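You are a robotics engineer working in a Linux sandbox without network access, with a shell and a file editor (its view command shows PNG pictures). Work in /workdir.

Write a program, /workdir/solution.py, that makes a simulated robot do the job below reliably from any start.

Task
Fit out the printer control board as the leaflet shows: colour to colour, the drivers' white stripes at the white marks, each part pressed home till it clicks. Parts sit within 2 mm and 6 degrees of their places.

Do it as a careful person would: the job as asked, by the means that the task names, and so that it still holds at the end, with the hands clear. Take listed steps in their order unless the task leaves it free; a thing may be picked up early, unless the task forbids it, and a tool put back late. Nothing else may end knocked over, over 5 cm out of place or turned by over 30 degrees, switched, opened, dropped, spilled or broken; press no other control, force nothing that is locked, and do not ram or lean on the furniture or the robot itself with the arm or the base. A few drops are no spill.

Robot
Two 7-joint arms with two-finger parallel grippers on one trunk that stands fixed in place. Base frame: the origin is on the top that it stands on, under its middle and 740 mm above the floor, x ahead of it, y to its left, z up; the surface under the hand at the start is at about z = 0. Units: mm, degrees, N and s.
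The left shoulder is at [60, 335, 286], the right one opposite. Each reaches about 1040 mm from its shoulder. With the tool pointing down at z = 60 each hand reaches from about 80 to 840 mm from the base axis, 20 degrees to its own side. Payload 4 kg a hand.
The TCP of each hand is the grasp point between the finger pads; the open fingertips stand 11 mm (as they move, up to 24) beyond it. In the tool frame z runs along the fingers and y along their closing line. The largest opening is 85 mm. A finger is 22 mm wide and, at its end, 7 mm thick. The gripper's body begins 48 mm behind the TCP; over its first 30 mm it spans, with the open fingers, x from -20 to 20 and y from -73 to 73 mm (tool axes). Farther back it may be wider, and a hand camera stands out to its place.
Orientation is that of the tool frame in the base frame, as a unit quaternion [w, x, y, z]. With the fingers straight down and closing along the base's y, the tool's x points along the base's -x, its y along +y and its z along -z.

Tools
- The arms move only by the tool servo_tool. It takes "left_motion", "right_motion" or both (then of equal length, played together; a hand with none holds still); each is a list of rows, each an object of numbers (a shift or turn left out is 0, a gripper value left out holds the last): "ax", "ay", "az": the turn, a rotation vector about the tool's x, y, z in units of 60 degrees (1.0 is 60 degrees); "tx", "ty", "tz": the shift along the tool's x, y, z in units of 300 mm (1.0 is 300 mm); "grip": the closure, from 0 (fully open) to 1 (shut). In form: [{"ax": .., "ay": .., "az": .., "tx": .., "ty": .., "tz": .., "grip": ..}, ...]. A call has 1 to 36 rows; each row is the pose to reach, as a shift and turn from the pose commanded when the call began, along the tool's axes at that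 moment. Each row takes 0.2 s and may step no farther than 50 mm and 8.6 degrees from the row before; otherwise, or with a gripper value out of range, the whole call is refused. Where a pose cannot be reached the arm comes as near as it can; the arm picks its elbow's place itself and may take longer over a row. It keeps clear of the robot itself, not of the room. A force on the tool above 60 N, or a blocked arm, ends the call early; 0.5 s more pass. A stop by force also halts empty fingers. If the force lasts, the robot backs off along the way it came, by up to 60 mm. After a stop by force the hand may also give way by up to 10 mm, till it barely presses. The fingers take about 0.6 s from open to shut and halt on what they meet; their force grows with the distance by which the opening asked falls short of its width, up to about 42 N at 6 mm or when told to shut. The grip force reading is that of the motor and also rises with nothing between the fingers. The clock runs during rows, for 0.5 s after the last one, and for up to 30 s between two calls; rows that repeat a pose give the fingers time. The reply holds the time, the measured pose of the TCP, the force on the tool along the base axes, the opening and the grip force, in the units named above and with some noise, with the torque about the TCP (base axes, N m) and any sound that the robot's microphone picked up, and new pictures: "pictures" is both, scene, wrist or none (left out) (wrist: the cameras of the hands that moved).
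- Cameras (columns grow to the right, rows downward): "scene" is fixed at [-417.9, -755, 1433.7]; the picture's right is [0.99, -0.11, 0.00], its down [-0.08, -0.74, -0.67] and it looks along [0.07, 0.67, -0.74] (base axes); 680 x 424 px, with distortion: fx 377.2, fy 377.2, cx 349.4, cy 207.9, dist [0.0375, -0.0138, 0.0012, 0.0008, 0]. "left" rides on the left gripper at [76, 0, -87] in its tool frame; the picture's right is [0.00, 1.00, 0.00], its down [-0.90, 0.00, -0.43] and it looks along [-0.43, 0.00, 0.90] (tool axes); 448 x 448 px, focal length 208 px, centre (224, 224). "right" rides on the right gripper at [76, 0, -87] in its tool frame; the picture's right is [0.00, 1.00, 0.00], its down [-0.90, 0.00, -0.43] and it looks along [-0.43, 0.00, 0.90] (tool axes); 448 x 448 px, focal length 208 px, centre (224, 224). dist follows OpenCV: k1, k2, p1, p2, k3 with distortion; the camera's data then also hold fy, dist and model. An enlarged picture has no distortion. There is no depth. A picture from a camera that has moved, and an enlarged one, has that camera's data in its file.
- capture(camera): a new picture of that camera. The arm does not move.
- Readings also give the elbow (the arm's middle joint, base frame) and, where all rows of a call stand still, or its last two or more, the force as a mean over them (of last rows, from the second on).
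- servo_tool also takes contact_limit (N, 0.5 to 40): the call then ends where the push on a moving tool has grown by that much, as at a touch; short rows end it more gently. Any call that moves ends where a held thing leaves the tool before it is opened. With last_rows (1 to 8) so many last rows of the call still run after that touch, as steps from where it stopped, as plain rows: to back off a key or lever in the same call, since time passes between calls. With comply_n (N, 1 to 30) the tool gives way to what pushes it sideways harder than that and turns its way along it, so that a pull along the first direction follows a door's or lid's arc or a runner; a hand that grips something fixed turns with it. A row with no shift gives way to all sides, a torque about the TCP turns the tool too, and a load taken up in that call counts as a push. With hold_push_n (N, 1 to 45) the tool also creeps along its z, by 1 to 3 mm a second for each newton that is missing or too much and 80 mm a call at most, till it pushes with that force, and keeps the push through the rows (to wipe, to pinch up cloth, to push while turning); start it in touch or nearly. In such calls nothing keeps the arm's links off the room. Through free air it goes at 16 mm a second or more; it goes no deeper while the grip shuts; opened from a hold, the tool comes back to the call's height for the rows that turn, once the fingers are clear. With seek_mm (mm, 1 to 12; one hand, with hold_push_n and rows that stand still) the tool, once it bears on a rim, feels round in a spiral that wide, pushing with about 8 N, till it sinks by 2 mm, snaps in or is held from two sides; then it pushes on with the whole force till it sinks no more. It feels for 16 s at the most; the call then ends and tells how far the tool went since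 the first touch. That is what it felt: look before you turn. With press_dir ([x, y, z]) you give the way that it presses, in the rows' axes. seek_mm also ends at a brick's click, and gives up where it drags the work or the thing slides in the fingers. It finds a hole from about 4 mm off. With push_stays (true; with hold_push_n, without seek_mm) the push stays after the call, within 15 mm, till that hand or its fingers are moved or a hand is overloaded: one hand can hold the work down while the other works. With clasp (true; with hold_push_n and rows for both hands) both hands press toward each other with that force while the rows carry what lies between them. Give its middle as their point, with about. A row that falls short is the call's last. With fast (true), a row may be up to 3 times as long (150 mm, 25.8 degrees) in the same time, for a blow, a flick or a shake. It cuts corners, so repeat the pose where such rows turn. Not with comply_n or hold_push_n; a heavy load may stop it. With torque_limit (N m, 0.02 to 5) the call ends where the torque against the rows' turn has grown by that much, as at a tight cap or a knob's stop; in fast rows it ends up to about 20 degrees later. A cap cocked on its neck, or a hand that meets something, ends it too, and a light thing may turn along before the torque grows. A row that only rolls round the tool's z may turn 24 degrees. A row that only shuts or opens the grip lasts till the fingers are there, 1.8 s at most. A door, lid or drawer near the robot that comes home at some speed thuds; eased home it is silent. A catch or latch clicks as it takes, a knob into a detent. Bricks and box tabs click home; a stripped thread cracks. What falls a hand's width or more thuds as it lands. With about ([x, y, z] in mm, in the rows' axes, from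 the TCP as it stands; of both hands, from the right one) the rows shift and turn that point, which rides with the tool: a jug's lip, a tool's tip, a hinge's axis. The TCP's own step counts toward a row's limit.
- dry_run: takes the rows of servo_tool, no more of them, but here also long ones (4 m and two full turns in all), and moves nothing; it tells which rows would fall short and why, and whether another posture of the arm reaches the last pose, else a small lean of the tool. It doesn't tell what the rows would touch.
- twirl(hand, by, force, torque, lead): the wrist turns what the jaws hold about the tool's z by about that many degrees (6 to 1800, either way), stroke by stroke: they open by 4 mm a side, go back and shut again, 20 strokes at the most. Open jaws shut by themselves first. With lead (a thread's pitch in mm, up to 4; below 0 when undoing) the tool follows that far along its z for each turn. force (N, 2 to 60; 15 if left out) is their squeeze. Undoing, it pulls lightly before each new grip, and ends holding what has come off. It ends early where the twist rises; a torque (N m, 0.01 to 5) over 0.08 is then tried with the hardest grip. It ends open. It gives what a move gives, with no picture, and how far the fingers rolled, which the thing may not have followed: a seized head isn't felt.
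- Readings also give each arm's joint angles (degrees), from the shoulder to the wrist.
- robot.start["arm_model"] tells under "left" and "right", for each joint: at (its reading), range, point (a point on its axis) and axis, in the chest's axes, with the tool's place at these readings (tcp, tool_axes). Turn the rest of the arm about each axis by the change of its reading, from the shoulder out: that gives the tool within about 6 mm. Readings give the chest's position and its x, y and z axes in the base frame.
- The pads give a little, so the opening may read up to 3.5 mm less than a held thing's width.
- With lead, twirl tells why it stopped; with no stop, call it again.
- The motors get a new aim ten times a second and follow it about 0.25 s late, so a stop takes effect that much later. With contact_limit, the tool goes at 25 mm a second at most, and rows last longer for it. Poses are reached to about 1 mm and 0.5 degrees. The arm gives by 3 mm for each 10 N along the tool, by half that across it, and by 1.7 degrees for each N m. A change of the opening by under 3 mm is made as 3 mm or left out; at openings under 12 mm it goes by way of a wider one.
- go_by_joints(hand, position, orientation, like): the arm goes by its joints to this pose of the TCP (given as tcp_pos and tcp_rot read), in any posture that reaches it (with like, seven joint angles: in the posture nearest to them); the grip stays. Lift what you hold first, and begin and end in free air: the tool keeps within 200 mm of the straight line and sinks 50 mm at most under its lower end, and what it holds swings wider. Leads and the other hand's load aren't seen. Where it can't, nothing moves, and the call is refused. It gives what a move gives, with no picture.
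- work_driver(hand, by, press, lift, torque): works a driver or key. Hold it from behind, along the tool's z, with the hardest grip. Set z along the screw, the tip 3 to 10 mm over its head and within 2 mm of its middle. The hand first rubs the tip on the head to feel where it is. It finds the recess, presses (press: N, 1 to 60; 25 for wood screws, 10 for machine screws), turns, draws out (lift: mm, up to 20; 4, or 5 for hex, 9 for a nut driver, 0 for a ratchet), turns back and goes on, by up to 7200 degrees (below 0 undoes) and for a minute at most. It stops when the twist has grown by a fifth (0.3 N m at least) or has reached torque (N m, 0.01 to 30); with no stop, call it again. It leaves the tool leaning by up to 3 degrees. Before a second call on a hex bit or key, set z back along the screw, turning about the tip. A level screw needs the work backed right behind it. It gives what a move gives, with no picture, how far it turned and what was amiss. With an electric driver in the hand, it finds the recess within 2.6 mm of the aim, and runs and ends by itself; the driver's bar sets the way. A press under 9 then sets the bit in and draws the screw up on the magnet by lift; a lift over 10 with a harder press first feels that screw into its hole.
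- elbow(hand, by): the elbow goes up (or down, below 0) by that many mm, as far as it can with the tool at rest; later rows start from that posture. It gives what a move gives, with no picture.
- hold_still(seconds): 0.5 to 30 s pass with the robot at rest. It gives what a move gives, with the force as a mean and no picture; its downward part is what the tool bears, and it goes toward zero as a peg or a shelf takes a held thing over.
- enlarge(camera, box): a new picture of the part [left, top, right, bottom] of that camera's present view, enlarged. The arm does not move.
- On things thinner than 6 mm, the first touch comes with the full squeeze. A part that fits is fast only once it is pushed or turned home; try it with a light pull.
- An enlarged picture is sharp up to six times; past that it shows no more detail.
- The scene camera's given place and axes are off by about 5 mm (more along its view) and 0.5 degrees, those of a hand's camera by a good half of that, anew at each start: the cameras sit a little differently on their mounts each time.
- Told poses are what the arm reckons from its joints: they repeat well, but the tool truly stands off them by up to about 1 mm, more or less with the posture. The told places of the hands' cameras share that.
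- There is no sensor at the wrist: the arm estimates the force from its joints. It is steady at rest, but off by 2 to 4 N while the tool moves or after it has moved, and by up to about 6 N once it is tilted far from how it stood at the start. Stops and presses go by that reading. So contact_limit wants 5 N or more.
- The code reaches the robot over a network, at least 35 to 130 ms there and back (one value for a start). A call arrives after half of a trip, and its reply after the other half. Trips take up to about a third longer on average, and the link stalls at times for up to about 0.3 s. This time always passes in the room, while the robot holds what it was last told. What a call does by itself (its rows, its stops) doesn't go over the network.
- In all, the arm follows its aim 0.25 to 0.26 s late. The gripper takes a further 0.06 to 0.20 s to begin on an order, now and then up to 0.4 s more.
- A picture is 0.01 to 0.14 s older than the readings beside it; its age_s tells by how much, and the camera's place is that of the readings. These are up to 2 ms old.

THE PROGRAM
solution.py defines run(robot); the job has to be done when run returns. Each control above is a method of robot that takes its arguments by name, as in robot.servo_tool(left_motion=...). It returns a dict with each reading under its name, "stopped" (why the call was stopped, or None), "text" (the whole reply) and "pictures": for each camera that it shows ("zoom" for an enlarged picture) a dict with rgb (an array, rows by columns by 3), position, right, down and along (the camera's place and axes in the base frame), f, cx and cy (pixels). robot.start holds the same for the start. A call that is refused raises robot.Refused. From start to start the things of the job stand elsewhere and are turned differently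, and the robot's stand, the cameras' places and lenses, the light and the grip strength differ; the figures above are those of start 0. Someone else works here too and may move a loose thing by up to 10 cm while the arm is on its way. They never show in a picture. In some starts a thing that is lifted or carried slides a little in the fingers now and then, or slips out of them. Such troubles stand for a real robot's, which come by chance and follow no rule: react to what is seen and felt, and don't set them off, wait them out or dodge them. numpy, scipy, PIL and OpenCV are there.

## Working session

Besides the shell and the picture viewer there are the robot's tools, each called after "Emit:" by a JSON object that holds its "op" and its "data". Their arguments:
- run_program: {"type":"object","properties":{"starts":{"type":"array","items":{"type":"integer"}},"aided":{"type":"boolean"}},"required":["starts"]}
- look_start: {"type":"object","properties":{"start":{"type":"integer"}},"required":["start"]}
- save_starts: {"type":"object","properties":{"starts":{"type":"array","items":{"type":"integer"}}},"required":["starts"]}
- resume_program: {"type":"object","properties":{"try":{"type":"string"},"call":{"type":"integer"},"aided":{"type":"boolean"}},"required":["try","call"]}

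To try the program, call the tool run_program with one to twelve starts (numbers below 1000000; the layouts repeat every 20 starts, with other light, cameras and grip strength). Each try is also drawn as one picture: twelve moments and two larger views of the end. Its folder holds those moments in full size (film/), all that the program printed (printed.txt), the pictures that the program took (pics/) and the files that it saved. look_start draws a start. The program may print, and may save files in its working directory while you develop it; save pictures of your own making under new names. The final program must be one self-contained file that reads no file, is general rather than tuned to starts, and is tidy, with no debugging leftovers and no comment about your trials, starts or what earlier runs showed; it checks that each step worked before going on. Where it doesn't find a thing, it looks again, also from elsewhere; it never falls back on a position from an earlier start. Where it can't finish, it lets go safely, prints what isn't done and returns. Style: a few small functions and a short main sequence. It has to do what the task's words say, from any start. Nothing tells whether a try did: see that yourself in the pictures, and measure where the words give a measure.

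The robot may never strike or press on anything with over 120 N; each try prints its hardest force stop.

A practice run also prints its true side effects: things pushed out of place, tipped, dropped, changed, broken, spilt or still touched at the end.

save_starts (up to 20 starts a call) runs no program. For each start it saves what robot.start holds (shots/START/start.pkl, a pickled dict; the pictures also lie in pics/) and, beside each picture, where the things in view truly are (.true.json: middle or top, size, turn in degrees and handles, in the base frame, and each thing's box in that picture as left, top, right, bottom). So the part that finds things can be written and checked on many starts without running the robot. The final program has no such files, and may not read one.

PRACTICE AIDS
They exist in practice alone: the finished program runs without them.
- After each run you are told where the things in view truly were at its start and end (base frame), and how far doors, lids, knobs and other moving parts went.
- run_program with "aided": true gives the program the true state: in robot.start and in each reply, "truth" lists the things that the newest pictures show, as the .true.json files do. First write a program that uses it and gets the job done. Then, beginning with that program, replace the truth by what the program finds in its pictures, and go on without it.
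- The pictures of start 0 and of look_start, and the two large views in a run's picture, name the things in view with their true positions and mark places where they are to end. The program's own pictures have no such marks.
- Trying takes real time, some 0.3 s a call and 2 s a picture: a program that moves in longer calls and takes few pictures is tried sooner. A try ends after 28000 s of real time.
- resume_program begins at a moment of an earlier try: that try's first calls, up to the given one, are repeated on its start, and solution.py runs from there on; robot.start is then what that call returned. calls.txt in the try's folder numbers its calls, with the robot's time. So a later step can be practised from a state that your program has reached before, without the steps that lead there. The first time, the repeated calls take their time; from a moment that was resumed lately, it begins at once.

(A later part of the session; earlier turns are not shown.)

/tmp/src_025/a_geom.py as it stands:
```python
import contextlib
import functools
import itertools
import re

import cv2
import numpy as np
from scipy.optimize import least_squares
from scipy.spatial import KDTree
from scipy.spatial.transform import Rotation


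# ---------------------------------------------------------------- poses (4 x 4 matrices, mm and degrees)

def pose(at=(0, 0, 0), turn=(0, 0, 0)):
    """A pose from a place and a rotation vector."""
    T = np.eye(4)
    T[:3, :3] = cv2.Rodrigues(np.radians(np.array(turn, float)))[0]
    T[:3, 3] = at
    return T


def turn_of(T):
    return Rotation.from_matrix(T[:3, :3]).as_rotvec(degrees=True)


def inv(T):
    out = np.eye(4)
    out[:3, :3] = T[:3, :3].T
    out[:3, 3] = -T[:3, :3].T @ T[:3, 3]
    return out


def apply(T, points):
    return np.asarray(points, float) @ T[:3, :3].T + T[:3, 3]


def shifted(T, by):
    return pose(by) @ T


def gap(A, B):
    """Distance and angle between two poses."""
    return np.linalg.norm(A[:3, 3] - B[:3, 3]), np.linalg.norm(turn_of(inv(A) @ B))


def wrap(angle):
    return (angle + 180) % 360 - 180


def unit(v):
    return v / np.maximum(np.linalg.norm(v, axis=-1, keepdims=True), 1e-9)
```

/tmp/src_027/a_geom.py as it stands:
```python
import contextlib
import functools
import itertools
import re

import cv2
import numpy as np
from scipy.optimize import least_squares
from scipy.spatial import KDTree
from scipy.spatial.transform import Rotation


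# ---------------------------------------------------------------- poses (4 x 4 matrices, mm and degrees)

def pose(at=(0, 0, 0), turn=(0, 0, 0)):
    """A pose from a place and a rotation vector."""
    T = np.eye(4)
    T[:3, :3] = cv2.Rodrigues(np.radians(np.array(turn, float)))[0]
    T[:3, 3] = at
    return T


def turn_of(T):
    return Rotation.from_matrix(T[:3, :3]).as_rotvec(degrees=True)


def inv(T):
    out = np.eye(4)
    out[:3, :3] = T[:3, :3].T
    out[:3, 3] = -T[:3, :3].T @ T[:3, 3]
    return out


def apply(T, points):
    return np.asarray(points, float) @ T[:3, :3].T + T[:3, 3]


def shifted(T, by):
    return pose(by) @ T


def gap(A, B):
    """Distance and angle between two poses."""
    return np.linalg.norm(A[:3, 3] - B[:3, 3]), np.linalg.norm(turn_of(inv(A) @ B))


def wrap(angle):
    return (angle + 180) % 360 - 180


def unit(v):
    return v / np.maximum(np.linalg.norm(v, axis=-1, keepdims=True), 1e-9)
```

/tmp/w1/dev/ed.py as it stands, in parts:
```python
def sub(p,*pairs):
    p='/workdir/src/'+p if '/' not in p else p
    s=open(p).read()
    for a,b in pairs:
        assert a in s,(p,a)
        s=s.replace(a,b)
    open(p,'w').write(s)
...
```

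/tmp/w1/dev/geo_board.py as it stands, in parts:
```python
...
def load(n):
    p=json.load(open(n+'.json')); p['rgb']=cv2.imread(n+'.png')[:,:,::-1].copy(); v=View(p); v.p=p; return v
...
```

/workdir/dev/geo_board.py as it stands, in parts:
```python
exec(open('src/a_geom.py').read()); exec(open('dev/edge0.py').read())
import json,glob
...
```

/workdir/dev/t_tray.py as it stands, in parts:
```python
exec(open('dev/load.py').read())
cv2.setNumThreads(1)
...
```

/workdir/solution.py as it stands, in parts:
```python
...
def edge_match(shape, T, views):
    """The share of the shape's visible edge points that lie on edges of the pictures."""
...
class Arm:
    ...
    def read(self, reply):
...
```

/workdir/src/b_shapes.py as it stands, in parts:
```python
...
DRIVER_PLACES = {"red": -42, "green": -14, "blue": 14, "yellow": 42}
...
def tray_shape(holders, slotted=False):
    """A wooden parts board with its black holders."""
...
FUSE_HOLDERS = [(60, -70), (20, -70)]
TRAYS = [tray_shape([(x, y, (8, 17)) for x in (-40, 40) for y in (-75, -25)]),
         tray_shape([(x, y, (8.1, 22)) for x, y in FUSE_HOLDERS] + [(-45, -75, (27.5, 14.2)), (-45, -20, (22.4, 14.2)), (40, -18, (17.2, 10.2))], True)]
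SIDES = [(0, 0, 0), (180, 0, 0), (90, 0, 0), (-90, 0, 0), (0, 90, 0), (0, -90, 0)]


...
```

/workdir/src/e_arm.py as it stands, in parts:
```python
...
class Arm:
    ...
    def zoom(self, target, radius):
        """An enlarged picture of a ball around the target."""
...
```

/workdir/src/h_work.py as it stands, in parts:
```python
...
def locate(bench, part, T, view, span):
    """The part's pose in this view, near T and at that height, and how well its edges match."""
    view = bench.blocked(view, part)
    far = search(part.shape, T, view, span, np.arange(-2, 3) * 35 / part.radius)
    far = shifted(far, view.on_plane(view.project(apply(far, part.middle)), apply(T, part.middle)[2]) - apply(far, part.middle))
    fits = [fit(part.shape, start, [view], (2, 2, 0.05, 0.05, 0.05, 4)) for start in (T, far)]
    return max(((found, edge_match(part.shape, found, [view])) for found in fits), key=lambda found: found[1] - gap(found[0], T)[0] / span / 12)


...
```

```bash
cd /workdir; awk 'length>140{print FILENAME": "$0}' src/*.py; python3 - <<'E'
exec(open('dev/ed.py').read())
sub('src/a_geom.py',("import contextlib\n",'''"""Fit out the printer control board: drivers, heatsinks, fuses, terminal blocks, radio module, fan bridge.

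The hands' cameras find the board, the trays and the parts by matching their shapes. Each part is taken (and, if it
lies badly, laid down and taken anew), aimed by a picture, pushed in till it clicks, and looked at in its place.
"""
import contextlib
'''))
sub('src/h_work.py',("""    return max(((found, edge_match(part.shape, found, [view])) for found in fits), key=lambda found: found[1] - gap(found[0], T)[0] / span / 12)
""","""    fits = [(found, edge_match(part.shape, found, [view])) for found in fits]
    return max(fits, key=lambda found: found[1] - gap(found[0], T)[0] / span / 12)
"""))
sub('src/b_shapes.py',("""TRAYS = [tray_shape([(x, y, (8, 17)) for x in (-40, 40) for y in (-75, -25)]),
         tray_shape([(x, y, (8.1, 22)) for x, y in FUSE_HOLDERS] + [(-45, -75, (27.5, 14.2)), (-45, -20, (22.4, 14.2)), (40, -18, (17.2, 10.2))], True)]
""","""TRAYS = [tray_shape([(x, y, (8, 17)) for x in (-40, 40) for y in (-75, -25)]),
         tray_shape([(x, y, (8.1, 22)) for x, y in FUSE_HOLDERS]
                    + [(-45, -75, (27.5, 14.2)), (-45, -20, (22.4, 14.2)), (40, -18, (17.2, 10.2))], True)]
"""))
E
./build.sh; awk 'length>140{print length": "$0}' solution.py; wc -l solution.py; tail -18 solution.py; rm -rf /tmp/src_029; cp -r src /tmp/src_029; md5sum solution.py
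```

```text
src/b_shapes.py:          tray_shape([(x, y, (8.1, 22)) for x, y in FUSE_HOLDERS] + [(-45, -75, (27.5, 14.2)), (-45, -20, (22.4, 14.2)), (40, -18, (17.2, 10.2))], True)]
src/f_grasp.py:         effort = arm.awkwardness(start @ tools) + 0.2 * arm.parked + np.where(np.isin(AXES, part.axes), 0.4 * (AXES != part.axes[0]), np.inf)
src/h_work.py:     return max(((found, edge_match(part.shape, found, [view])) for found in fits), key=lambda found: found[1] - gap(found[0], T)[0] / span / 12)
141:         effort = arm.awkwardness(start @ tools) + 0.2 * arm.parked + np.where(np.isin(AXES, part.axes), 0.4 * (AXES != part.axes[0]), np.inf)
1834 solution.py
        except Setback:
            if not left:
                raise


def run(robot):
    bench = Bench(robot)
    try:
        survey(bench)
        for part in bench.parts:
            fit_part(bench, part)
    except (Setback, robot.Refused) as setback:
        print(f"Stopped: {setback}. Not fitted:", ", ".join(part.name for part in bench.parts if not part.done))
    for arm in bench.arms:
        try:
            arm.park(bench.bodies())
        except (Setback, robot.Refused):
            rise(arm)
7d663da8163e0ab7fb7eb5c89801726e  solution.py
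```

Emit:
{"op": "run_program", "data": {"starts": [1010,1011,1012,1013,1014,1015,1016,1017,1018,1019], "aided": false}}

```text
start 1010: the program ran to its end; ended at 1129 s after 838 calls; force stops 0; side effects: none; picture: runs/029_start1010/film.png
truly, at the start (base frame, mm): printer control board middle [285.0, 36.0, 25.0], turned 13.0 degrees; red stepper driver middle [233.0, 295.0, 13.0], turned -90.0 degrees; green stepper driver middle [233.0, 215.0, 13.0], turned -90.0 degrees; blue stepper driver middle [283.0, 295.0, 13.0], turned -90.0 degrees; yellow stepper driver middle [283.0, 215.0, 13.0], turned -90.0 degrees; red heat sink middle [404.0, 285.0, 14.0], turned -48.0 degrees; green heat sink middle [376.0, 179.0, 14.0], turned -42.0 degrees; blue heat sink middle [379.0, 328.0, 14.0], turned -5.0 degrees; yellow heat sink middle [319.0, 272.0, 14.0], turned 84.0 degrees; red fuse middle [291.0, -203.0, 11.0], turned -154.0 degrees; blue fuse middle [347.0, -125.0, 11.0], turned -128.0 degrees; green terminal block middle [209.0, -164.0, 15.0], turned 89.0 degrees; orange terminal block middle [207.0, -208.0, 15.0], turned 154.0 degrees; radio module middle [290.0, -235.0, 17.0], turned -90.0 degrees; fan bridge middle [374.0, -239.0, 14.0], turned 76.0 degrees; control board leaflet middle [552.0, 135.0, 133.0], turned -95.0 degrees
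truly, at the end (base frame, mm): printer control board middle [285.0, 36.0, 25.0], turned 13.0 degrees; red stepper driver middle [238.0, 54.0, 22.0], turned 13.0 degrees; green stepper driver middle [265.0, 60.0, 22.0], turned 13.0 degrees; blue stepper driver middle [293.0, 66.0, 22.0], turned 13.0 degrees; yellow stepper driver middle [320.0, 72.0, 22.0], turned 13.0 degrees; red heat sink middle [238.0, 53.0, 33.0], turned -167.0 degrees; green heat sink middle [266.0, 59.0, 33.0], turned -77.0 degrees; blue heat sink middle [293.0, 65.0, 33.0], turned -77.0 degrees; yellow heat sink middle [320.0, 71.0, 33.0], turned 13.0 degrees; red fuse middle [296.0, 8.0, 27.0], turned -167.0 degrees; blue fuse middle [321.0, 13.0, 26.0], turned 13.0 degrees; green terminal block middle [229.0, -8.0, 26.0], turned 13.0 degrees; orange terminal block middle [265.0, 0.0, 26.0], turned 13.0 degrees; radio module middle [355.0, 21.0, 24.0], turned -168.0 degrees; fan bridge middle [279.0, 63.0, 47.0], turned -167.0 degrees; teal t-shirt middle [225.0, 577.0, 44.0], its own corners (two of the hem, then the upper outer ends) [[234.0, 483.0, 4.0], [206.0, 587.0, 2.0], [354.0, 496.0, 12.0], [166.0, 508.0, 1.0]], the middle of its top edge [258.0, 687.0, 5.0], 12% lying open

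start 1011: the program ran to its end; ended at 1521 s after 1109 calls; force stops 0; side effects: none; picture: runs/029_start1011/film.png
truly, at the start (base frame, mm): printer control board middle [270.0, 36.0, 25.0], turned 26.0 degrees; yellow stepper driver middle [283.0, 215.0, 13.0], turned -90.0 degrees; red heat sink middle [375.0, 334.0, 14.0], turned 146.0 degrees; green heat sink middle [376.0, 273.0, 14.0], turned -50.0 degrees; yellow heat sink middle [363.0, 216.0, 14.0], turned -135.0 degrees; red fuse middle [203.0, -176.0, 11.0], turned -158.0 degrees; blue fuse middle [300.0, -272.0, 11.0], turned -106.0 degrees; green terminal block middle [319.0, -168.0, 15.0], turned 71.0 degrees; orange terminal block middle [254.0, -164.0, 15.0], turned -140.0 degrees; radio module middle [288.0, -231.0, 17.0], turned -93.0 degrees; fan bridge middle [368.0, -195.0, 14.0], turned -93.0 degrees; control board leaflet middle [578.0, -41.0, 133.0], turned -88.0 degrees; fuse parts board middle [308.0, -192.0, 8.0], turned -93.0 degrees; driver parts board middle [308.0, 255.0, 8.0], turned -90.0 degrees; teal t-shirt middle [225.0, 577.0, 44.0], its own corners (two of the hem, then the upper outer ends) [[234.0, 483.0, 4.0], [206.0, 587.0, 2.0], [354.0, 496.0, 12.0], [166.0, 508.0, 1.0]], the middle of its top edge [258.0, 687.0, 5.0], 12% lying open
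truly, at the end (base frame, mm): printer control board middle [269.0, 42.0, 25.0], turned 28.0 degrees; yellow stepper driver middle [293.0, 87.0, 22.0], turned 28.0 degrees; yellow heat sink middle [294.0, 86.0, 33.0], turned 117.0 degrees; red fuse middle [286.0, 18.0, 26.0], turned 28.0 degrees; blue fuse middle [310.0, 29.0, 27.0], turned 28.0 degrees; green terminal block middle [226.0, -14.0, 26.0], turned 28.0 degrees; orange terminal block middle [258.0, 3.0, 26.0], turned 28.0 degrees; radio module middle [340.0, 46.0, 24.0], turned -153.0 degrees; fan bridge middle [256.0, 67.0, 47.0], turned -153.0 degrees; teal t-shirt middle [225.0, 577.0, 44.0], its own corners (two of the hem, then the upper outer ends) [[234.0, 483.0, 4.0], [206.0, 587.0, 2.0], [354.0, 496.0, 12.0], [166.0, 508.0, 1.0]], the middle of its top edge [258.0, 687.0, 5.0], 12% lying open

start 1012: the program ran to its end; ended at 1068 s after 842 calls; force stops 0; side effects: none; picture: runs/029_start1012/film.png
truly, at the start (base frame, mm): printer control board middle [276.0, 16.0, 25.0], turned -2.0 degrees; blue stepper driver middle [283.0, 295.0, 13.0], turned -90.0 degrees; yellow stepper driver middle [283.0, 215.0, 13.0], turned -90.0 degrees; red heat sink middle [253.0, 330.0, 14.0], turned 139.0 degrees; green heat sink middle [380.0, 208.0, 14.0], turned -176.0 degrees; blue heat sink middle [339.0, 270.0, 14.0], turned -161.0 degrees; yellow heat sink middle [396.0, 265.0, 14.0], turned 47.0 degrees; red fuse middle [293.0, -111.0, 11.0], turned 77.0 degrees; blue fuse middle [231.0, -272.0, 11.0], turned -144.0 degrees; green terminal block middle [301.0, -202.0, 15.0], turned -114.0 degrees; orange terminal block middle [232.0, -177.0, 15.0], turned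 -137.0 degrees; radio module middle [318.0, -264.0, 15.0], turned -26.0 degrees; fan bridge middle [368.0, -195.0, 14.0], turned -90.0 degrees; control board leaflet middle [600.0, -45.0, 133.0], turned -91.0 degrees; fuse parts board middle [308.0, -195.0, 8.0], turned -90.0 degrees; driver parts board middle [308.0, 255.0, 8.0], turned -90.0 degrees
truly, at the end (base frame, mm): printer control board middle [276.0, 16.0, 25.0], turned -2.0 degrees; red stepper driver middle [235.0, 45.0, 22.0], turned -1.0 degrees; green stepper driver middle [263.0, 44.0, 22.0], turned -1.0 degrees; blue stepper driver middle [291.0, 43.0, 22.0], turned -2.0 degrees; yellow stepper driver middle [319.0, 42.0, 22.0], turned -2.0 degrees; red heat sink middle [235.0, 44.0, 33.0], turned -91.0 degrees; green heat sink middle [263.0, 43.0, 33.0], turned 89.0 degrees; blue heat sink middle [291.0, 42.0, 33.0], turned 178.0 degrees; yellow heat sink middle [319.0, 41.0, 33.0], turned -2.0 degrees; red fuse middle [279.0, -14.0, 26.0], turned -2.0 degrees; blue fuse middle [305.0, -15.0, 27.0], turned -2.0 degrees; green terminal block middle [211.0, -13.0, 26.0], turned -2.0 degrees; orange terminal block middle [247.0, -13.0, 26.0], turned -2.0 degrees; radio module middle [339.0, -16.0, 24.0], turned -2.0 degrees; fan bridge middle [277.0, 43.0, 47.0], turned 178.0 degrees; teal t-shirt middle [225.0, 577.0, 44.0], its own corners (two of the hem, then the upper outer ends) [[234.0, 483.0, 4.0], [206.0, 587.0, 2.0], [354.0, 496.0, 12.0], [166.0, 508.0, 1.0]], the middle of its top edge [258.0, 687.0, 5.0], 12% lying open

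start 1013: the program ran to its end; ended at 892 s after 718 calls; force stops 0; side effects: none; picture: runs/029_start1013/film.png
truly, at the start (base frame, mm): printer control board middle [376.0, 244.0, 25.0], turned -135.0 degrees; red stepper driver middle [515.0, 468.0, 13.0], turned -135.0 degrees; green stepper driver middle [458.0, 412.0, 13.0], turned -135.0 degrees; blue stepper driver middle [550.0, 433.0, 13.0], turned -135.0 degrees; yellow stepper driver middle [494.0, 376.0, 13.0], turned -135.0 degrees; red heat sink middle [601.0, 427.0, 14.0], turned -20.0 degrees; green heat sink middle [629.0, 409.0, 14.0], turned 126.0 degrees; blue heat sink middle [537.0, 286.0, 14.0], turned -103.0 degrees; yellow heat sink middle [612.0, 378.0, 14.0], turned 126.0 degrees; red fuse middle [219.0, 62.0, 11.0], turned -110.0 degrees; blue fuse middle [152.0, 61.0, 11.0], turned -36.0 degrees; green terminal block middle [233.0, 156.0, 15.0], turned 71.0 degrees; orange terminal block middle [174.0, 159.0, 15.0], turned -88.0 degrees; radio module middle [180.0, 53.0, 17.0], turned -135.0 degrees; fan bridge middle [282.0, 33.0, 14.0], turned 58.0 degrees; teal t-shirt middle [709.0, 673.0, 44.0], its own corners (two of the hem, then the upper outer ends) [[648.0, 601.0, 4.0], [703.0, 694.0, 2.0], [743.0, 525.0, 12.0], [618.0, 666.0, 1.0]], the middle of its top edge [810.0, 728.0, 5.0], 12% lying open
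truly, at the end (base frame, mm): printer control board middle [376.0, 244.0, 25.0], turned -135.0 degrees; red stepper driver middle [426.0, 254.0, 22.0], turned -135.0 degrees; green stepper driver middle [406.0, 235.0, 22.0], turned -135.0 degrees; blue stepper driver middle [386.0, 215.0, 22.0], turned -135.0 degrees; yellow stepper driver middle [366.0, 195.0, 22.0], turned -135.0 degrees; red heat sink middle [425.0, 255.0, 33.0], turned 46.0 degrees; green heat sink middle [405.0, 235.0, 33.0], turned -45.0 degrees; blue heat sink middle [385.0, 215.0, 33.0], turned -45.0 degrees; yellow heat sink middle [366.0, 196.0, 33.0], turned -45.0 degrees; red fuse middle [352.0, 262.0, 26.0], turned 45.0 degrees; blue fuse middle [333.0, 245.0, 26.0], turned -135.0 degrees; green terminal block middle [400.0, 311.0, 26.0], turned -134.0 degrees; orange terminal block middle [375.0, 285.0, 26.0], turned -135.0 degrees; radio module middle [310.0, 220.0, 24.0], turned -134.0 degrees; fan bridge middle [396.0, 225.0, 47.0], turned 45.0 degrees

start 1014: the program ran to its end; ended at 1160 s after 880 calls; force stops 0; side effects: none; picture: runs/029_start1014/film.png
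truly, at the start (base frame, mm): printer control board middle [290.0, -143.0, 25.0], turned -17.0 degrees; red heat sink middle [406.0, 113.0, 14.0], turned -122.0 degrees; green heat sink middle [324.0, 51.0, 14.0], turned 116.0 degrees; blue heat sink middle [398.0, 65.0, 14.0], turned -86.0 degrees; yellow heat sink middle [402.0, 182.0, 14.0], turned 69.0 degrees; red fuse middle [281.0, -355.0, 11.0], turned 130.0 degrees; blue fuse middle [323.0, -290.0, 11.0], turned 102.0 degrees; orange terminal block middle [289.0, -279.0, 15.0], turned -106.0 degrees; radio module middle [290.0, -385.0, 17.0], turned -90.0 degrees; fan bridge middle [368.0, -345.0, 14.0], turned -90.0 degrees; control board leaflet middle [568.0, -137.0, 133.0], turned -99.0 degrees; fuse parts board middle [308.0, -345.0, 8.0], turned -90.0 degrees; driver parts board middle [308.0, 105.0, 8.0], turned -90.0 degrees
truly, at the end (base frame, mm): printer control board middle [290.0, -143.0, 25.0], turned -17.0 degrees; red stepper driver middle [258.0, -104.0, 22.0], turned -17.0 degrees; green stepper driver middle [285.0, -112.0, 22.0], turned -17.0 degrees; blue stepper driver middle [311.0, -120.0, 22.0], turned -17.0 degrees; yellow stepper driver middle [338.0, -128.0, 22.0], turned -17.0 degrees; red heat sink middle [258.0, -105.0, 33.0], turned 164.0 degrees; green heat sink middle [284.0, -113.0, 33.0], turned 73.0 degrees; blue heat sink middle [311.0, -121.0, 33.0], turned 164.0 degrees; yellow heat sink middle [338.0, -129.0, 33.0], turned -16.0 degrees; red fuse middle [285.0, -173.0, 26.0], turned -17.0 degrees; blue fuse middle [310.0, -180.0, 26.0], turned -17.0 degrees; green terminal block middle [220.0, -153.0, 26.0], turned -17.0 degrees; orange terminal block middle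 [255.0, -164.0, 26.0], turned -17.0 degrees; radio module middle [343.0, -190.0, 24.0], turned -16.0 degrees; fan bridge middle [298.0, -116.0, 47.0], turned -17.0 degrees; teal t-shirt middle [225.0, 427.0, 44.0], its own corners (two of the hem, then the upper outer ends) [[234.0, 333.0, 4.0], [206.0, 437.0, 2.0], [354.0, 346.0, 12.0], [166.0, 358.0, 1.0]], the middle of its top edge [258.0, 537.0, 5.0], 12% lying open

start 1015: the program ran to its end; ended at 1115 s after 870 calls; force stops 0; side effects: none; picture: runs/029_start1015/film.png
truly, at the start (base frame, mm): printer control board middle [277.0, -276.0, 25.0], turned -96.0 degrees; red stepper driver middle [226.0, -5.0, 13.0], turned -90.0 degrees; green stepper driver middle [226.0, -85.0, 13.0], turned -90.0 degrees; blue stepper driver middle [276.0, -5.0, 13.0], turned -90.0 degrees; yellow stepper driver middle [276.0, -85.0, 13.0], turned -90.0 degrees; red heat sink middle [372.0, -32.0, 14.0], turned 99.0 degrees; green heat sink middle [367.0, -122.0, 14.0], turned 92.0 degrees; blue heat sink middle [333.0, -107.0, 14.0], turned -53.0 degrees; yellow heat sink middle [339.0, -74.0, 14.0], turned -97.0 degrees; red fuse middle [221.0, -482.0, 11.0], turned -87.0 degrees; blue fuse middle [209.0, -549.0, 11.0], turned -5.0 degrees; green terminal block middle [203.0, -455.0, 15.0], turned -14.0 degrees; orange terminal block middle [257.0, -507.0, 15.0], turned -161.0 degrees; radio module middle [306.0, -536.0, 15.0], turned -130.0 degrees; fan bridge middle [368.0, -495.0, 14.0], turned -90.0 degrees; driver parts board middle [301.0, -45.0, 8.0], turned -90.0 degrees
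truly, at the end (base frame, mm): printer control board middle [277.0, -276.0, 25.0], turned -96.0 degrees; green stepper driver middle [306.0, -265.0, 22.0], turned -96.0 degrees; yellow stepper driver middle [300.0, -320.0, 22.0], turned -96.0 degrees; green heat sink middle [305.0, -265.0, 33.0], turned 174.0 degrees; blue heat sink middle [302.0, -292.0, 33.0], turned 174.0 degrees; yellow heat sink middle [299.0, -320.0, 33.0], turned -96.0 degrees; red fuse middle [246.0, -277.0, 26.0], turned 84.0 degrees; blue fuse middle [244.0, -302.0, 26.0], turned -96.0 degrees; green terminal block middle [254.0, -209.0, 26.0], turned -96.0 degrees; orange terminal block middle [250.0, -245.0, 26.0], turned -96.0 degrees; radio module middle [240.0, -337.0, 24.0], turned -96.0 degrees; fan bridge middle [305.0, -279.0, 47.0], turned 84.0 degrees; teal t-shirt middle [225.0, 277.0, 44.0], its own corners (two of the hem, then the upper outer ends) [[234.0, 183.0, 4.0], [206.0, 287.0, 2.0], [354.0, 196.0, 12.0], [166.0, 208.0, 1.0]], the middle of its top edge [258.0, 387.0, 5.0], 12% lying open

start 1016: the program ran to its end; ended at 1175 s after 895 calls; force stops 0; side effects: none; picture: runs/029_start1016/film.png
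truly, at the start (base frame, mm): printer control board middle [284.0, -274.0, 25.0], turned -97.0 degrees; red stepper driver middle [241.0, 24.0, 13.0], turned -102.0 degrees; green stepper driver middle [225.0, -54.0, 13.0], turned -102.0 degrees; blue stepper driver middle [290.0, 14.0, 13.0], turned -102.0 degrees; yellow stepper driver middle [274.0, -64.0, 13.0], turned -102.0 degrees; red heat sink middle [355.0, -63.0, 14.0], turned -43.0 degrees; green heat sink middle [361.0, 28.0, 14.0], turned -150.0 degrees; blue heat sink middle [346.0, -9.0, 14.0], turned 81.0 degrees; yellow heat sink middle [359.0, -120.0, 14.0], turned -121.0 degrees; red fuse middle [261.0, -481.0, 11.0], turned 87.0 degrees; blue fuse middle [324.0, -558.0, 11.0], turned 177.0 degrees; green terminal block middle [233.0, -450.0, 19.0], turned -90.0 degrees; orange terminal block middle [318.0, -431.0, 15.0], turned 64.0 degrees; radio module middle [290.0, -535.0, 17.0], turned -90.0 degrees; fan bridge middle [368.0, -495.0, 14.0], turned -90.0 degrees; fuse parts board middle [308.0, -495.0, 8.0], turned -90.0 degrees
truly, at the end (base frame, mm): printer control board middle [284.0, -274.0, 25.0], turned -97.0 degrees; yellow stepper driver middle [307.0, -319.0, 22.0], turned -97.0 degrees; yellow heat sink middle [306.0, -319.0, 33.0], turned 83.0 degrees; red fuse middle [254.0, -275.0, 26.0], turned 83.0 degrees; blue fuse middle [251.0, -300.0, 26.0], turned -97.0 degrees; green terminal block middle [262.0, -207.0, 26.0], turned -97.0 degrees; orange terminal block middle [257.0, -243.0, 26.0], turned -97.0 degrees; radio module middle [246.0, -334.0, 25.0], turned 81.0 degrees; fan bridge middle [312.0, -278.0, 47.0], turned 83.0 degrees; teal t-shirt middle [225.0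, 277.0, 44.0], its own corners (two of the hem, then the upper outer ends) [[234.0, 183.0, 4.0], [206.0, 287.0, 2.0], [354.0, 196.0, 12.0], [166.0, 208.0, 1.0]], the middle of its top edge [258.0, 387.0, 5.0], 12% lying open

start 1017: the program ran to its end; ended at 1033 s after 805 calls; force stops 0; side effects: none; picture: runs/029_start1017/film.png
truly, at the start (base frame, mm): printer control board middle [291.0, 34.0, 25.0], turned -87.0 degrees; yellow stepper driver middle [284.0, 226.0, 13.0], turned -94.0 degrees; green heat sink middle [408.0, 331.0, 14.0], turned 65.0 degrees; blue heat sink middle [356.0, 334.0, 14.0], turned -7.0 degrees; yellow heat sink middle [377.0, 268.0, 14.0], turned 36.0 degrees; red fuse middle [232.0, -113.0, 11.0], turned 66.0 degrees; blue fuse middle [238.0, -255.0, 19.0], turned -90.0 degrees; green terminal block middle [199.0, -169.0, 15.0], turned -2.0 degrees; orange terminal block middle [247.0, -230.0, 15.0], turned -109.0 degrees; radio module middle [290.0, -235.0, 17.0], turned -90.0 degrees; fan bridge middle [387.0, -184.0, 14.0], turned -47.0 degrees; control board leaflet middle [585.0, 45.0, 133.0], turned -90.0 degrees; fuse parts board middle [308.0, -195.0, 8.0], turned -90.0 degrees; driver parts board middle [312.0, 264.0, 8.0], turned -94.0 degrees; teal t-shirt middle [225.0, 577.0, 44.0], its own corners (two of the hem, then the upper outer ends) [[234.0, 483.0, 4.0], [206.0, 587.0, 2.0], [354.0, 496.0, 12.0], [166.0, 508.0, 1.0]], the middle of its top edge [258.0, 687.0, 5.0], 12% lying open
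truly, at the end (base frame, mm): printer control board middle [291.0, 34.0, 25.0], turned -87.0 degrees; red stepper driver middle [317.0, 77.0, 22.0], turned -87.0 degrees; green stepper driver middle [319.0, 49.0, 22.0], turned -87.0 degrees; blue stepper driver middle [320.0, 21.0, 22.0], turned -87.0 degrees; yellow stepper driver middle [321.0, -7.0, 22.0], turned -87.0 degrees; red heat sink middle [316.0, 77.0, 33.0], turned -87.0 degrees; green heat sink middle [318.0, 49.0, 33.0], turned 2.0 degrees; blue heat sink middle [319.0, 21.0, 33.0], turned -178.0 degrees; yellow heat sink middle [320.0, -7.0, 33.0], turned -88.0 degrees; red fuse middle [262.0, 28.0, 26.0], turned 93.0 degrees; blue fuse middle [263.0, 2.0, 26.0], turned -87.0 degrees; green terminal block middle [259.0, 96.0, 26.0], turned -88.0 degrees; orange terminal block middle [260.0, 60.0, 26.0], turned -88.0 degrees; radio module middle [264.0, -32.0, 24.0], turned -86.0 degrees; fan bridge middle [319.0, 35.0, 47.0], turned -87.0 degrees; teal t-shirt middle [225.0, 577.0, 44.0], its own corners (two of the hem, then the upper outer ends) [[234.0, 483.0, 4.0], [206.0, 587.0, 2.0], [354.0, 496.0, 12.0], [166.0, 508.0, 1.0]], the middle of its top edge [258.0, 687.0, 5.0], 12% lying open

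start 1018: the program ran to its end; ended at 1024 s after 826 calls; force stops 0; side effects: none; picture: runs/029_start1018/film.png
truly, at the start (base frame, mm): printer control board middle [278.0, -216.0, 25.0], turned -93.0 degrees; red stepper driver middle [233.0, 45.0, 13.0], turned -90.0 degrees; green stepper driver middle [233.0, -35.0, 13.0], turned -90.0 degrees; blue stepper driver middle [283.0, 45.0, 13.0], turned -90.0 degrees; yellow stepper driver middle [283.0, -35.0, 13.0], turned -90.0 degrees; red heat sink middle [316.0, 72.0, 14.0], turned -93.0 degrees; green heat sink middle [385.0, 83.0, 14.0], turned 19.0 degrees; blue heat sink middle [403.0, -69.0, 14.0], turned 47.0 degrees; yellow heat sink middle [214.0, 79.0, 14.0], turned 96.0 degrees; green terminal block middle [268.0, -410.0, 15.0], turned 43.0 degrees; orange terminal block middle [288.0, -362.0, 15.0], turned 168.0 degrees; radio module middle [270.0, -520.0, 15.0], turned -28.0 degrees; fan bridge middle [355.0, -478.0, 14.0], turned 65.0 degrees; driver parts board middle [308.0, 5.0, 8.0], turned -90.0 degrees; control board leaflet middle [550.0, -175.0, 133.0], turned -88.0 degrees; fuse parts board middle [310.0, -444.0, 8.0], turned -94.0 degrees
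truly, at the end (base frame, mm): printer control board middle [278.0, -216.0, 25.0], turned -93.0 degrees; red stepper driver middle [308.0, -176.0, 22.0], turned -93.0 degrees; green stepper driver middle [307.0, -204.0, 22.0], turned -93.0 degrees; blue stepper driver middle [305.0, -232.0, 22.0], turned -93.0 degrees; yellow stepper driver middle [303.0, -260.0, 22.0], turned -93.0 degrees; red heat sink middle [307.0, -176.0, 33.0], turned 86.0 degrees; green heat sink middle [306.0, -204.0, 33.0], turned -4.0 degrees; blue heat sink middle [304.0, -232.0, 33.0], turned 86.0 degrees; yellow heat sink middle [302.0, -260.0, 33.0], turned 86.0 degrees; red fuse middle [248.0, -218.0, 27.0], turned 87.0 degrees; blue fuse middle [246.0, -244.0, 27.0], turned -93.0 degrees; green terminal block middle [252.0, -150.0, 26.0], turned -93.0 degrees; orange terminal block middle [250.0, -186.0, 26.0], turned -93.0 degrees; radio module middle [244.0, -278.0, 24.0], turned 87.0 degrees; fan bridge middle [306.0, -218.0, 47.0], turned -93.0 degrees; teal t-shirt middle [225.0, 327.0, 44.0], its own corners (two of the hem, then the upper outer ends) [[234.0, 233.0, 4.0], [206.0, 337.0, 2.0], [354.0, 246.0, 12.0], [166.0, 258.0, 1.0]], the middle of its top edge [258.0, 437.0, 5.0], 12% lying open

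start 1019: the program ran to its end; ended at 1134 s after 870 calls; force stops 0; side effects: none; picture: runs/029_start1019/film.png
truly, at the start (base frame, mm): printer control board middle [277.0, -168.0, 25.0], turned -92.0 degrees; red stepper driver middle [233.0, 95.0, 13.0], turned -90.0 degrees; green stepper driver middle [233.0, 15.0, 13.0], turned -90.0 degrees; blue stepper driver middle [283.0, 95.0, 13.0], turned -90.0 degrees; yellow stepper driver middle [283.0, 15.0, 13.0], turned -90.0 degrees; red heat sink middle [405.0, 104.0, 14.0], turned -167.0 degrees; green heat sink middle [354.0, 1.0, 14.0], turned 83.0 degrees; blue heat sink middle [355.0, 56.0, 14.0], turned 63.0 degrees; yellow heat sink middle [234.0, 129.0, 14.0], turned -63.0 degrees; blue fuse middle [324.0, -335.0, 11.0], turned -79.0 degrees; green terminal block middle [244.0, -313.0, 15.0], turned 1.0 degrees; orange terminal block middle [269.0, -368.0, 15.0], turned 26.0 degrees; radio module middle [290.0, -435.0, 17.0], turned -90.0 degrees; fan bridge middle [361.0, -433.0, 14.0], turned -93.0 degrees; driver parts board middle [308.0, 55.0, 8.0], turned -90.0 degrees; control board leaflet middle [590.0, -139.0, 133.0], turned -79.0 degrees
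truly, at the end (base frame, mm): printer control board middle [277.0, -168.0, 25.0], turned -92.0 degrees; red stepper driver middle [306.0, -127.0, 22.0], turned -92.0 degrees; green stepper driver middle [305.0, -154.0, 22.0], turned -92.0 degrees; blue stepper driver middle [304.0, -182.0, 22.0], turned -92.0 degrees; yellow stepper driver middle [303.0, -210.0, 22.0], turned -92.0 degrees; red heat sink middle [305.0, -126.0, 33.0], turned -92.0 degrees; green heat sink middle [304.0, -154.0, 33.0], turned -92.0 degrees; blue heat sink middle [303.0, -182.0, 33.0], turned -2.0 degrees; yellow heat sink middle [302.0, -210.0, 33.0], turned -92.0 degrees; red fuse middle [247.0, -171.0, 26.0], turned 88.0 degrees; blue fuse middle [246.0, -197.0, 26.0], turned -92.0 degrees; green terminal block middle [249.0, -103.0, 26.0], turned -92.0 degrees; orange terminal block middle [248.0, -139.0, 26.0], turned -92.0 degrees; radio module middle [245.0, -231.0, 24.0], turned 89.0 degrees; fan bridge middle [305.0, -168.0, 47.0], turned -92.0 degrees; teal t-shirt middle [225.0, 377.0, 44.0], its own corners (two of the hem, then the upper outer ends) [[234.0, 283.0, 4.0], [206.0, 387.0, 2.0], [354.0, 296.0, 12.0], [166.0, 308.0, 1.0]], the middle of its top edge [258.0, 487.0, 5.0], 12% lying open
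```

```bash
cd /workdir; md5sum solution.py; ls runs/029_start1011 runs/029_start1011/film; ls runs/029_start1011/pics | tail -4; sed -n '200,204p' runs/029_start1011/calls.txt | cut -c1-250; for d in runs/029_start*; do echo "$d printed[$(cat $d/printed.txt | head -c 200)] snap $(grep -o 'snap' $d/calls.txt | wc -l) pop $(grep -ow 'pop' $d/calls.txt | wc -l) slips $(grep -c 'left the tool' $d/calls.txt)"; done
```

```text
7d663da8163e0ab7fb7eb5c89801726e  solution.py
runs/029_start1011:
calls.txt
film
film.png
pics
printed.txt
solution.py

runs/029_start1011/film:
00_0s.png
01_46s.png
02_87s.png
03_175s.png
04_247s.png
05_346s.png
06_474s.png
07_667s.png
08_913s.png
09_1130s.png
10_1321s.png
11_1521s.png
995_zoom.json
995_zoom.png
999_right.json
999_right.png
200 242.9 s servo_tool
201 243.8 s servo_tool
202 244.2 s dry_run
203 244.2 s dry_run
204 246.0 s servo_tool
runs/029_start1010 printed[] snap 0 pop 0 slips 0
runs/029_start1011 printed[] snap 0 pop 0 slips 0
runs/029_start1012 printed[] snap 0 pop 0 slips 0
runs/029_start1013 printed[] snap 0 pop 0 slips 0
runs/029_start1014 printed[] snap 0 pop 0 slips 0
runs/029_start1015 printed[] snap 0 pop 0 slips 0
runs/029_start1016 printed[] snap 0 pop 0 slips 0
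runs/029_start1017 printed[] snap 0 pop 0 slips 0
runs/029_start1018 printed[] snap 0 pop 0 slips 0
runs/029_start1019 printed[] snap 0 pop 0 slips 0
```

View /workdir/runs/029_start1011/film.png

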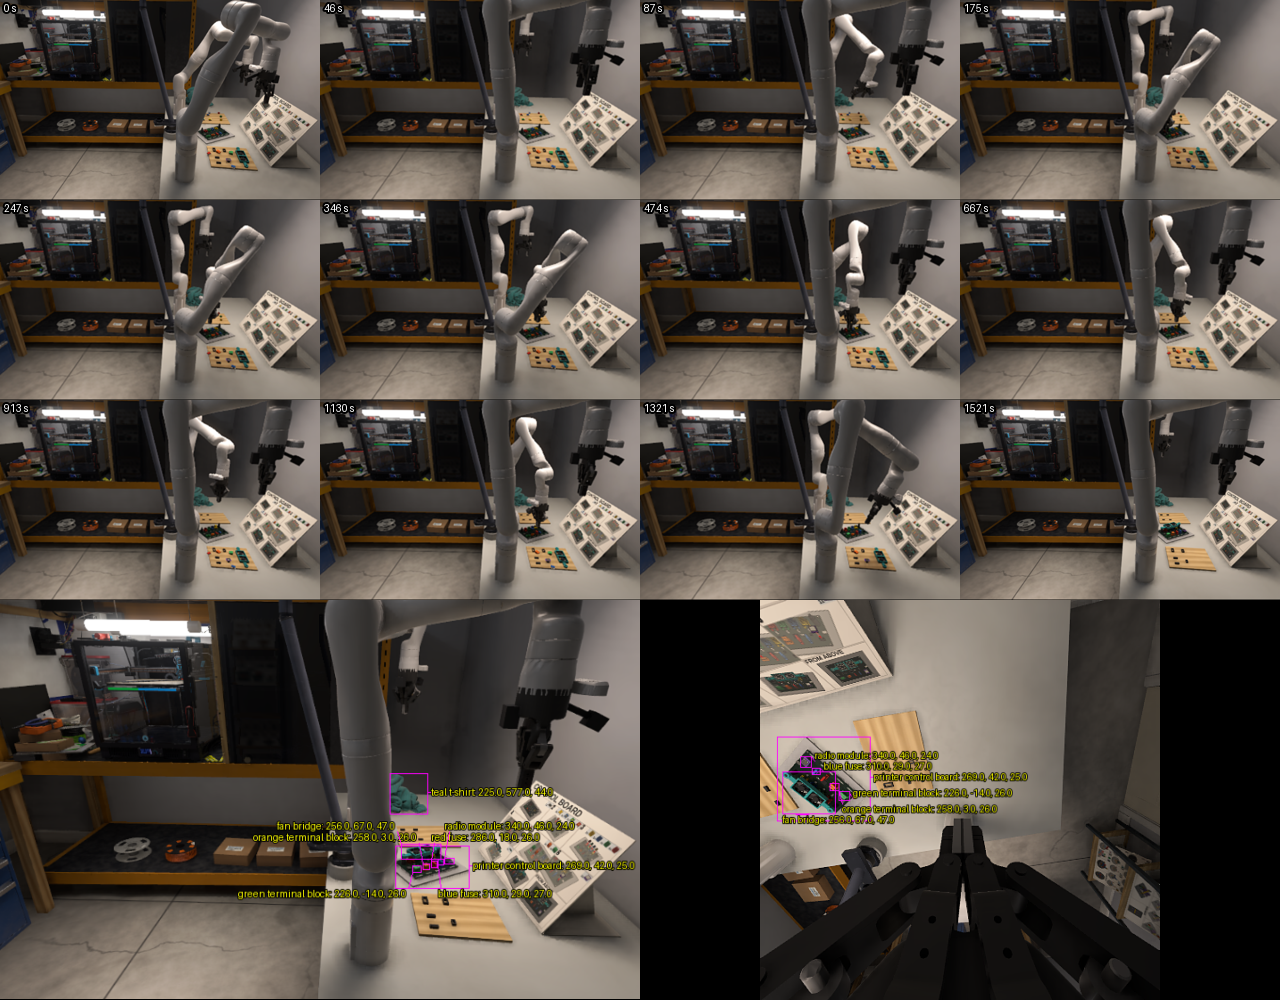

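```bash
cd /workdir; cat runs/029_start1011/pics/995_zoom.json | head -c 600; echo; for d in runs/029_start*; do echo "$d zooms $(ls $d/pics/*zoom.png | wc -l) wide at: $(grep capture $d/calls.txt | awk '{printf "%d ", $2}')"; done; python3 - <<'E'
import glob,cv2,numpy as np
ims=[]
for d in sorted(glob.glob('/workdir/runs/029_start*')):
    z=sorted(glob.glob(d+'/pics/*zoom.png'),key=lambda f:int(f.split('/')[-1].split('_')[0]))
    im=cv2.resize(cv2.imread(z[-3]),(400,400)); cv2.putText(im,d[-4:],(5,20),0,.7,(0,255,255),2); ims.append(im)
ims+= [ims[0]*0]*2
cv2.imwrite('/workdir/dev/m.png',np.vstack([np.hstack(ims[i:i+4]) for i in (0,4,8)]))
E
```

```text
{"position": [255.8, -31.3, 247.2], "right": [1.0, -0.0021, 0.0035], "down": [-0.004, -0.6988, 0.7152], "along": [0.0009, -0.7152, -0.6988], "f": 1246.5, "cx": 131.3, "cy": 316.7, "age_s": 0.037}
runs/029_start1010 zooms 102 wide at: 12 17 22 26 50 57 61 68 92 96 111 115 
runs/029_start1011 zooms 135 wide at: 16 26 31 34 53 57 61 70 87 91 103 108 605 728 737 960 965 1299 1303 1469 1477 
runs/029_start1012 zooms 106 wide at: 12 21 26 29 49 56 60 66 83 88 100 104 943 951 
runs/029_start1013 zooms 95 wide at: 21 30 34 38 60 67 71 78 96 101 116 120 
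runs/029_start1014 zooms 116 wide at: 0 13 26 31 35 46 68 78 82 86 112 116 128 136 736 739 790 794 989 997 
runs/029_start1015 zooms 103 wide at: 13 20 25 32 49 53 60 64 77 86 92 98 
runs/029_start1016 zooms 108 wide at: 13 21 26 33 50 55 62 67 81 91 99 103 1031 1036 1041 1046 1065 1069 
runs/029_start1017 zooms 103 wide at: 13 21 26 30 48 52 56 65 83 87 99 103 646 651 
runs/029_start1018 zooms 101 wide at: 12 17 22 25 50 57 62 69 95 103 118 124 
runs/029_start1019 zooms 109 wide at: 12 20 25 28 50 53 58 67 85 90 104 110 786 795 
```

View /workdir/dev/m.png

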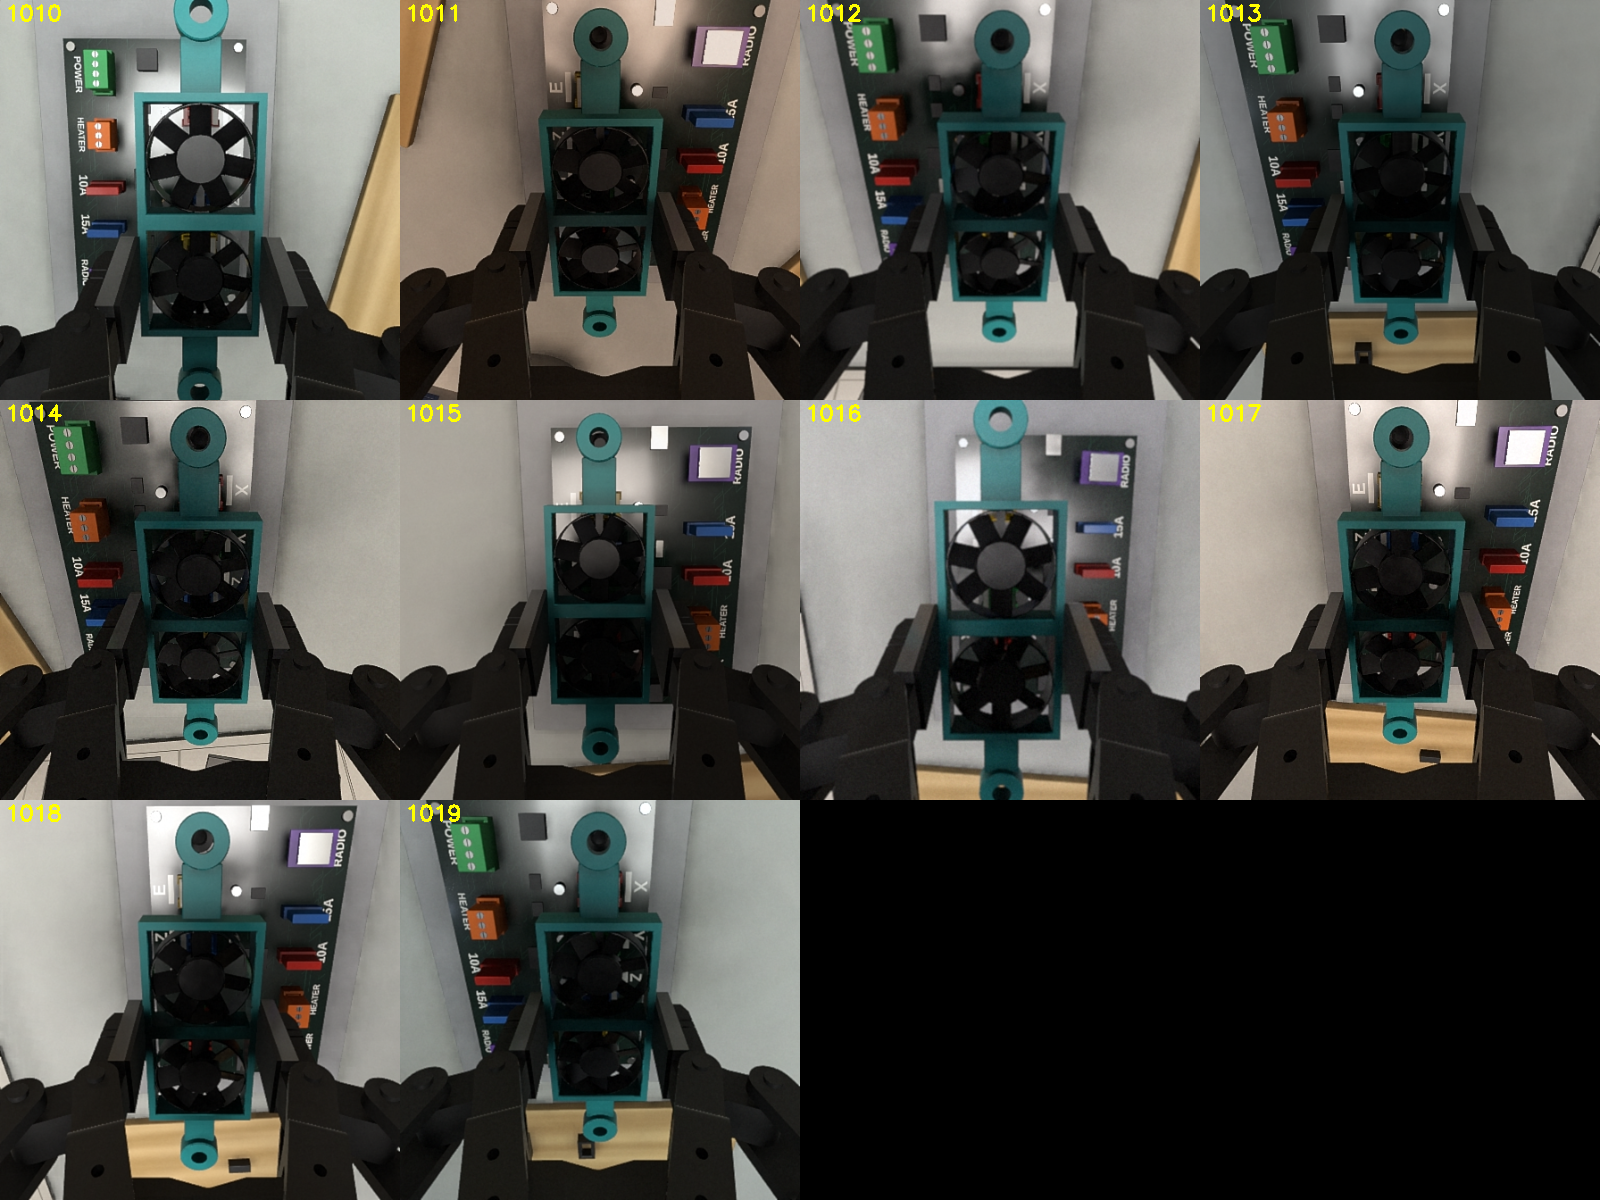

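```bash
cd /workdir; cat > dev/t_verify.py <<'E'
exec(open('dev/load.py').read())
def pics(d,kind='*'): return sorted(glob.glob(f'{d}/pics/*_{kind}.png'),key=lambda f:int(f.split('/')[-1].split('_')[0]))
def proj(f,P):
    j=json.load(open(f[:-4]+'.json'))
    if 'position' not in j: return None
    q=(P-j['position'])@np.array([j['right'],j['down'],j['along']]).T
    return q[:,:2]/q[:,2:]*j['f']+[j['cx'],j['cy']], j['f']/q[:,2].mean()
rows=[]
for s,(x,y,a) in eval(sys.argv[1]).items():
    d=glob.glob(f'runs/*_start{s}')[0]; B=pose((x,y,0),(0,0,a)); z=pics(d,'zoom'); row=[]
    for c,hx in DRIVER_PLACES.items():
        best=None
        for f in z[:-5]:
            r=proj(f,apply(B,[(hx,27,33)]))
            if r and (r[0]>12*r[1]).all() and (r[0]<448-12*r[1]).all() and r[0][0,1]<300 and r[1]>2.5: best=f,r
        f,(uv,k)=best; im=cv2.getRectSubPix(cv2.imread(f),(int(50*k),)*2,tuple(map(float,uv[0])))
        im=cv2.resize(im,(260,260)); cv2.putText(im,f"{s} {c} {f.split('/')[-1][:-9]}",(5,18),0,.55,(0,255,255),2); row.append(im)
    rows.append(np.hstack(row))
cv2.imwrite('dev/m.png',np.vstack(rows))
E
python3 dev/t_verify.py "{1011:(269,42,28),1015:(277,-276,-96),1016:(284,-274,-97)}"
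cat > dev/t_again.py <<'E'
import glob,cv2,sys,numpy as np
ims=[]
for d in sorted(glob.glob(sys.argv[1])):
    calls=[l.split() for l in open(d+'/calls.txt') if l[0].isdigit()]
    P=sorted(glob.glob(d+'/pics/*.png'),key=lambda f:int(f.split('/')[-1].split('_')[0])); num=lambda f:int(f.split('/')[-1].split('_')[0])
    last=200
    for c in calls:
        if c[3]=='capture' and float(c[1])>200:
            if float(c[1])>last+25:
                n=int(c[0]); k=min(range(len(P)),key=lambda i:abs(num(P[i])-n))
                while 'zoom' in P[k]: k-=1 if num(P[k])>n else -1
                for f in (P[k-2],P[k-1],P[k],P[k+1]):
                    im=cv2.resize(cv2.imread(f),(200,200)); cv2.putText(im,f"{d[-4:]} {c[1]}s #{num(f)}",(3,14),0,.45,(0,255,255),1); ims.append(im)
            last=float(c[1])
while len(ims)%8: ims.append(ims[0]*0)
cv2.imwrite('/workdir/dev/m2.png',np.vstack([np.hstack(ims[i:i+8]) for i in range(0,len(ims),8)]))
E
timeout 60 python3 dev/t_again.py 'runs/029_start*'; grep capture runs/029_start1011/calls.txt | tail -9; ls runs/029_start1011/pics | grep -v "zoom\|json" | sort -n | tail -9
```

```text
492 605.5 s capture
582 728.9 s capture
588 737.2 s capture
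705 960.5 s capture
710 965.0 s capture
938 1299.2 s capture
944 1303.9 s capture
1066 1469.2 s capture
1072 1477.3 s capture
534_left.png
627_left.png
633_left.png
754_left.png
760_left.png
993_right.png
999_right.png
1124_right.png
1130_right.png
```

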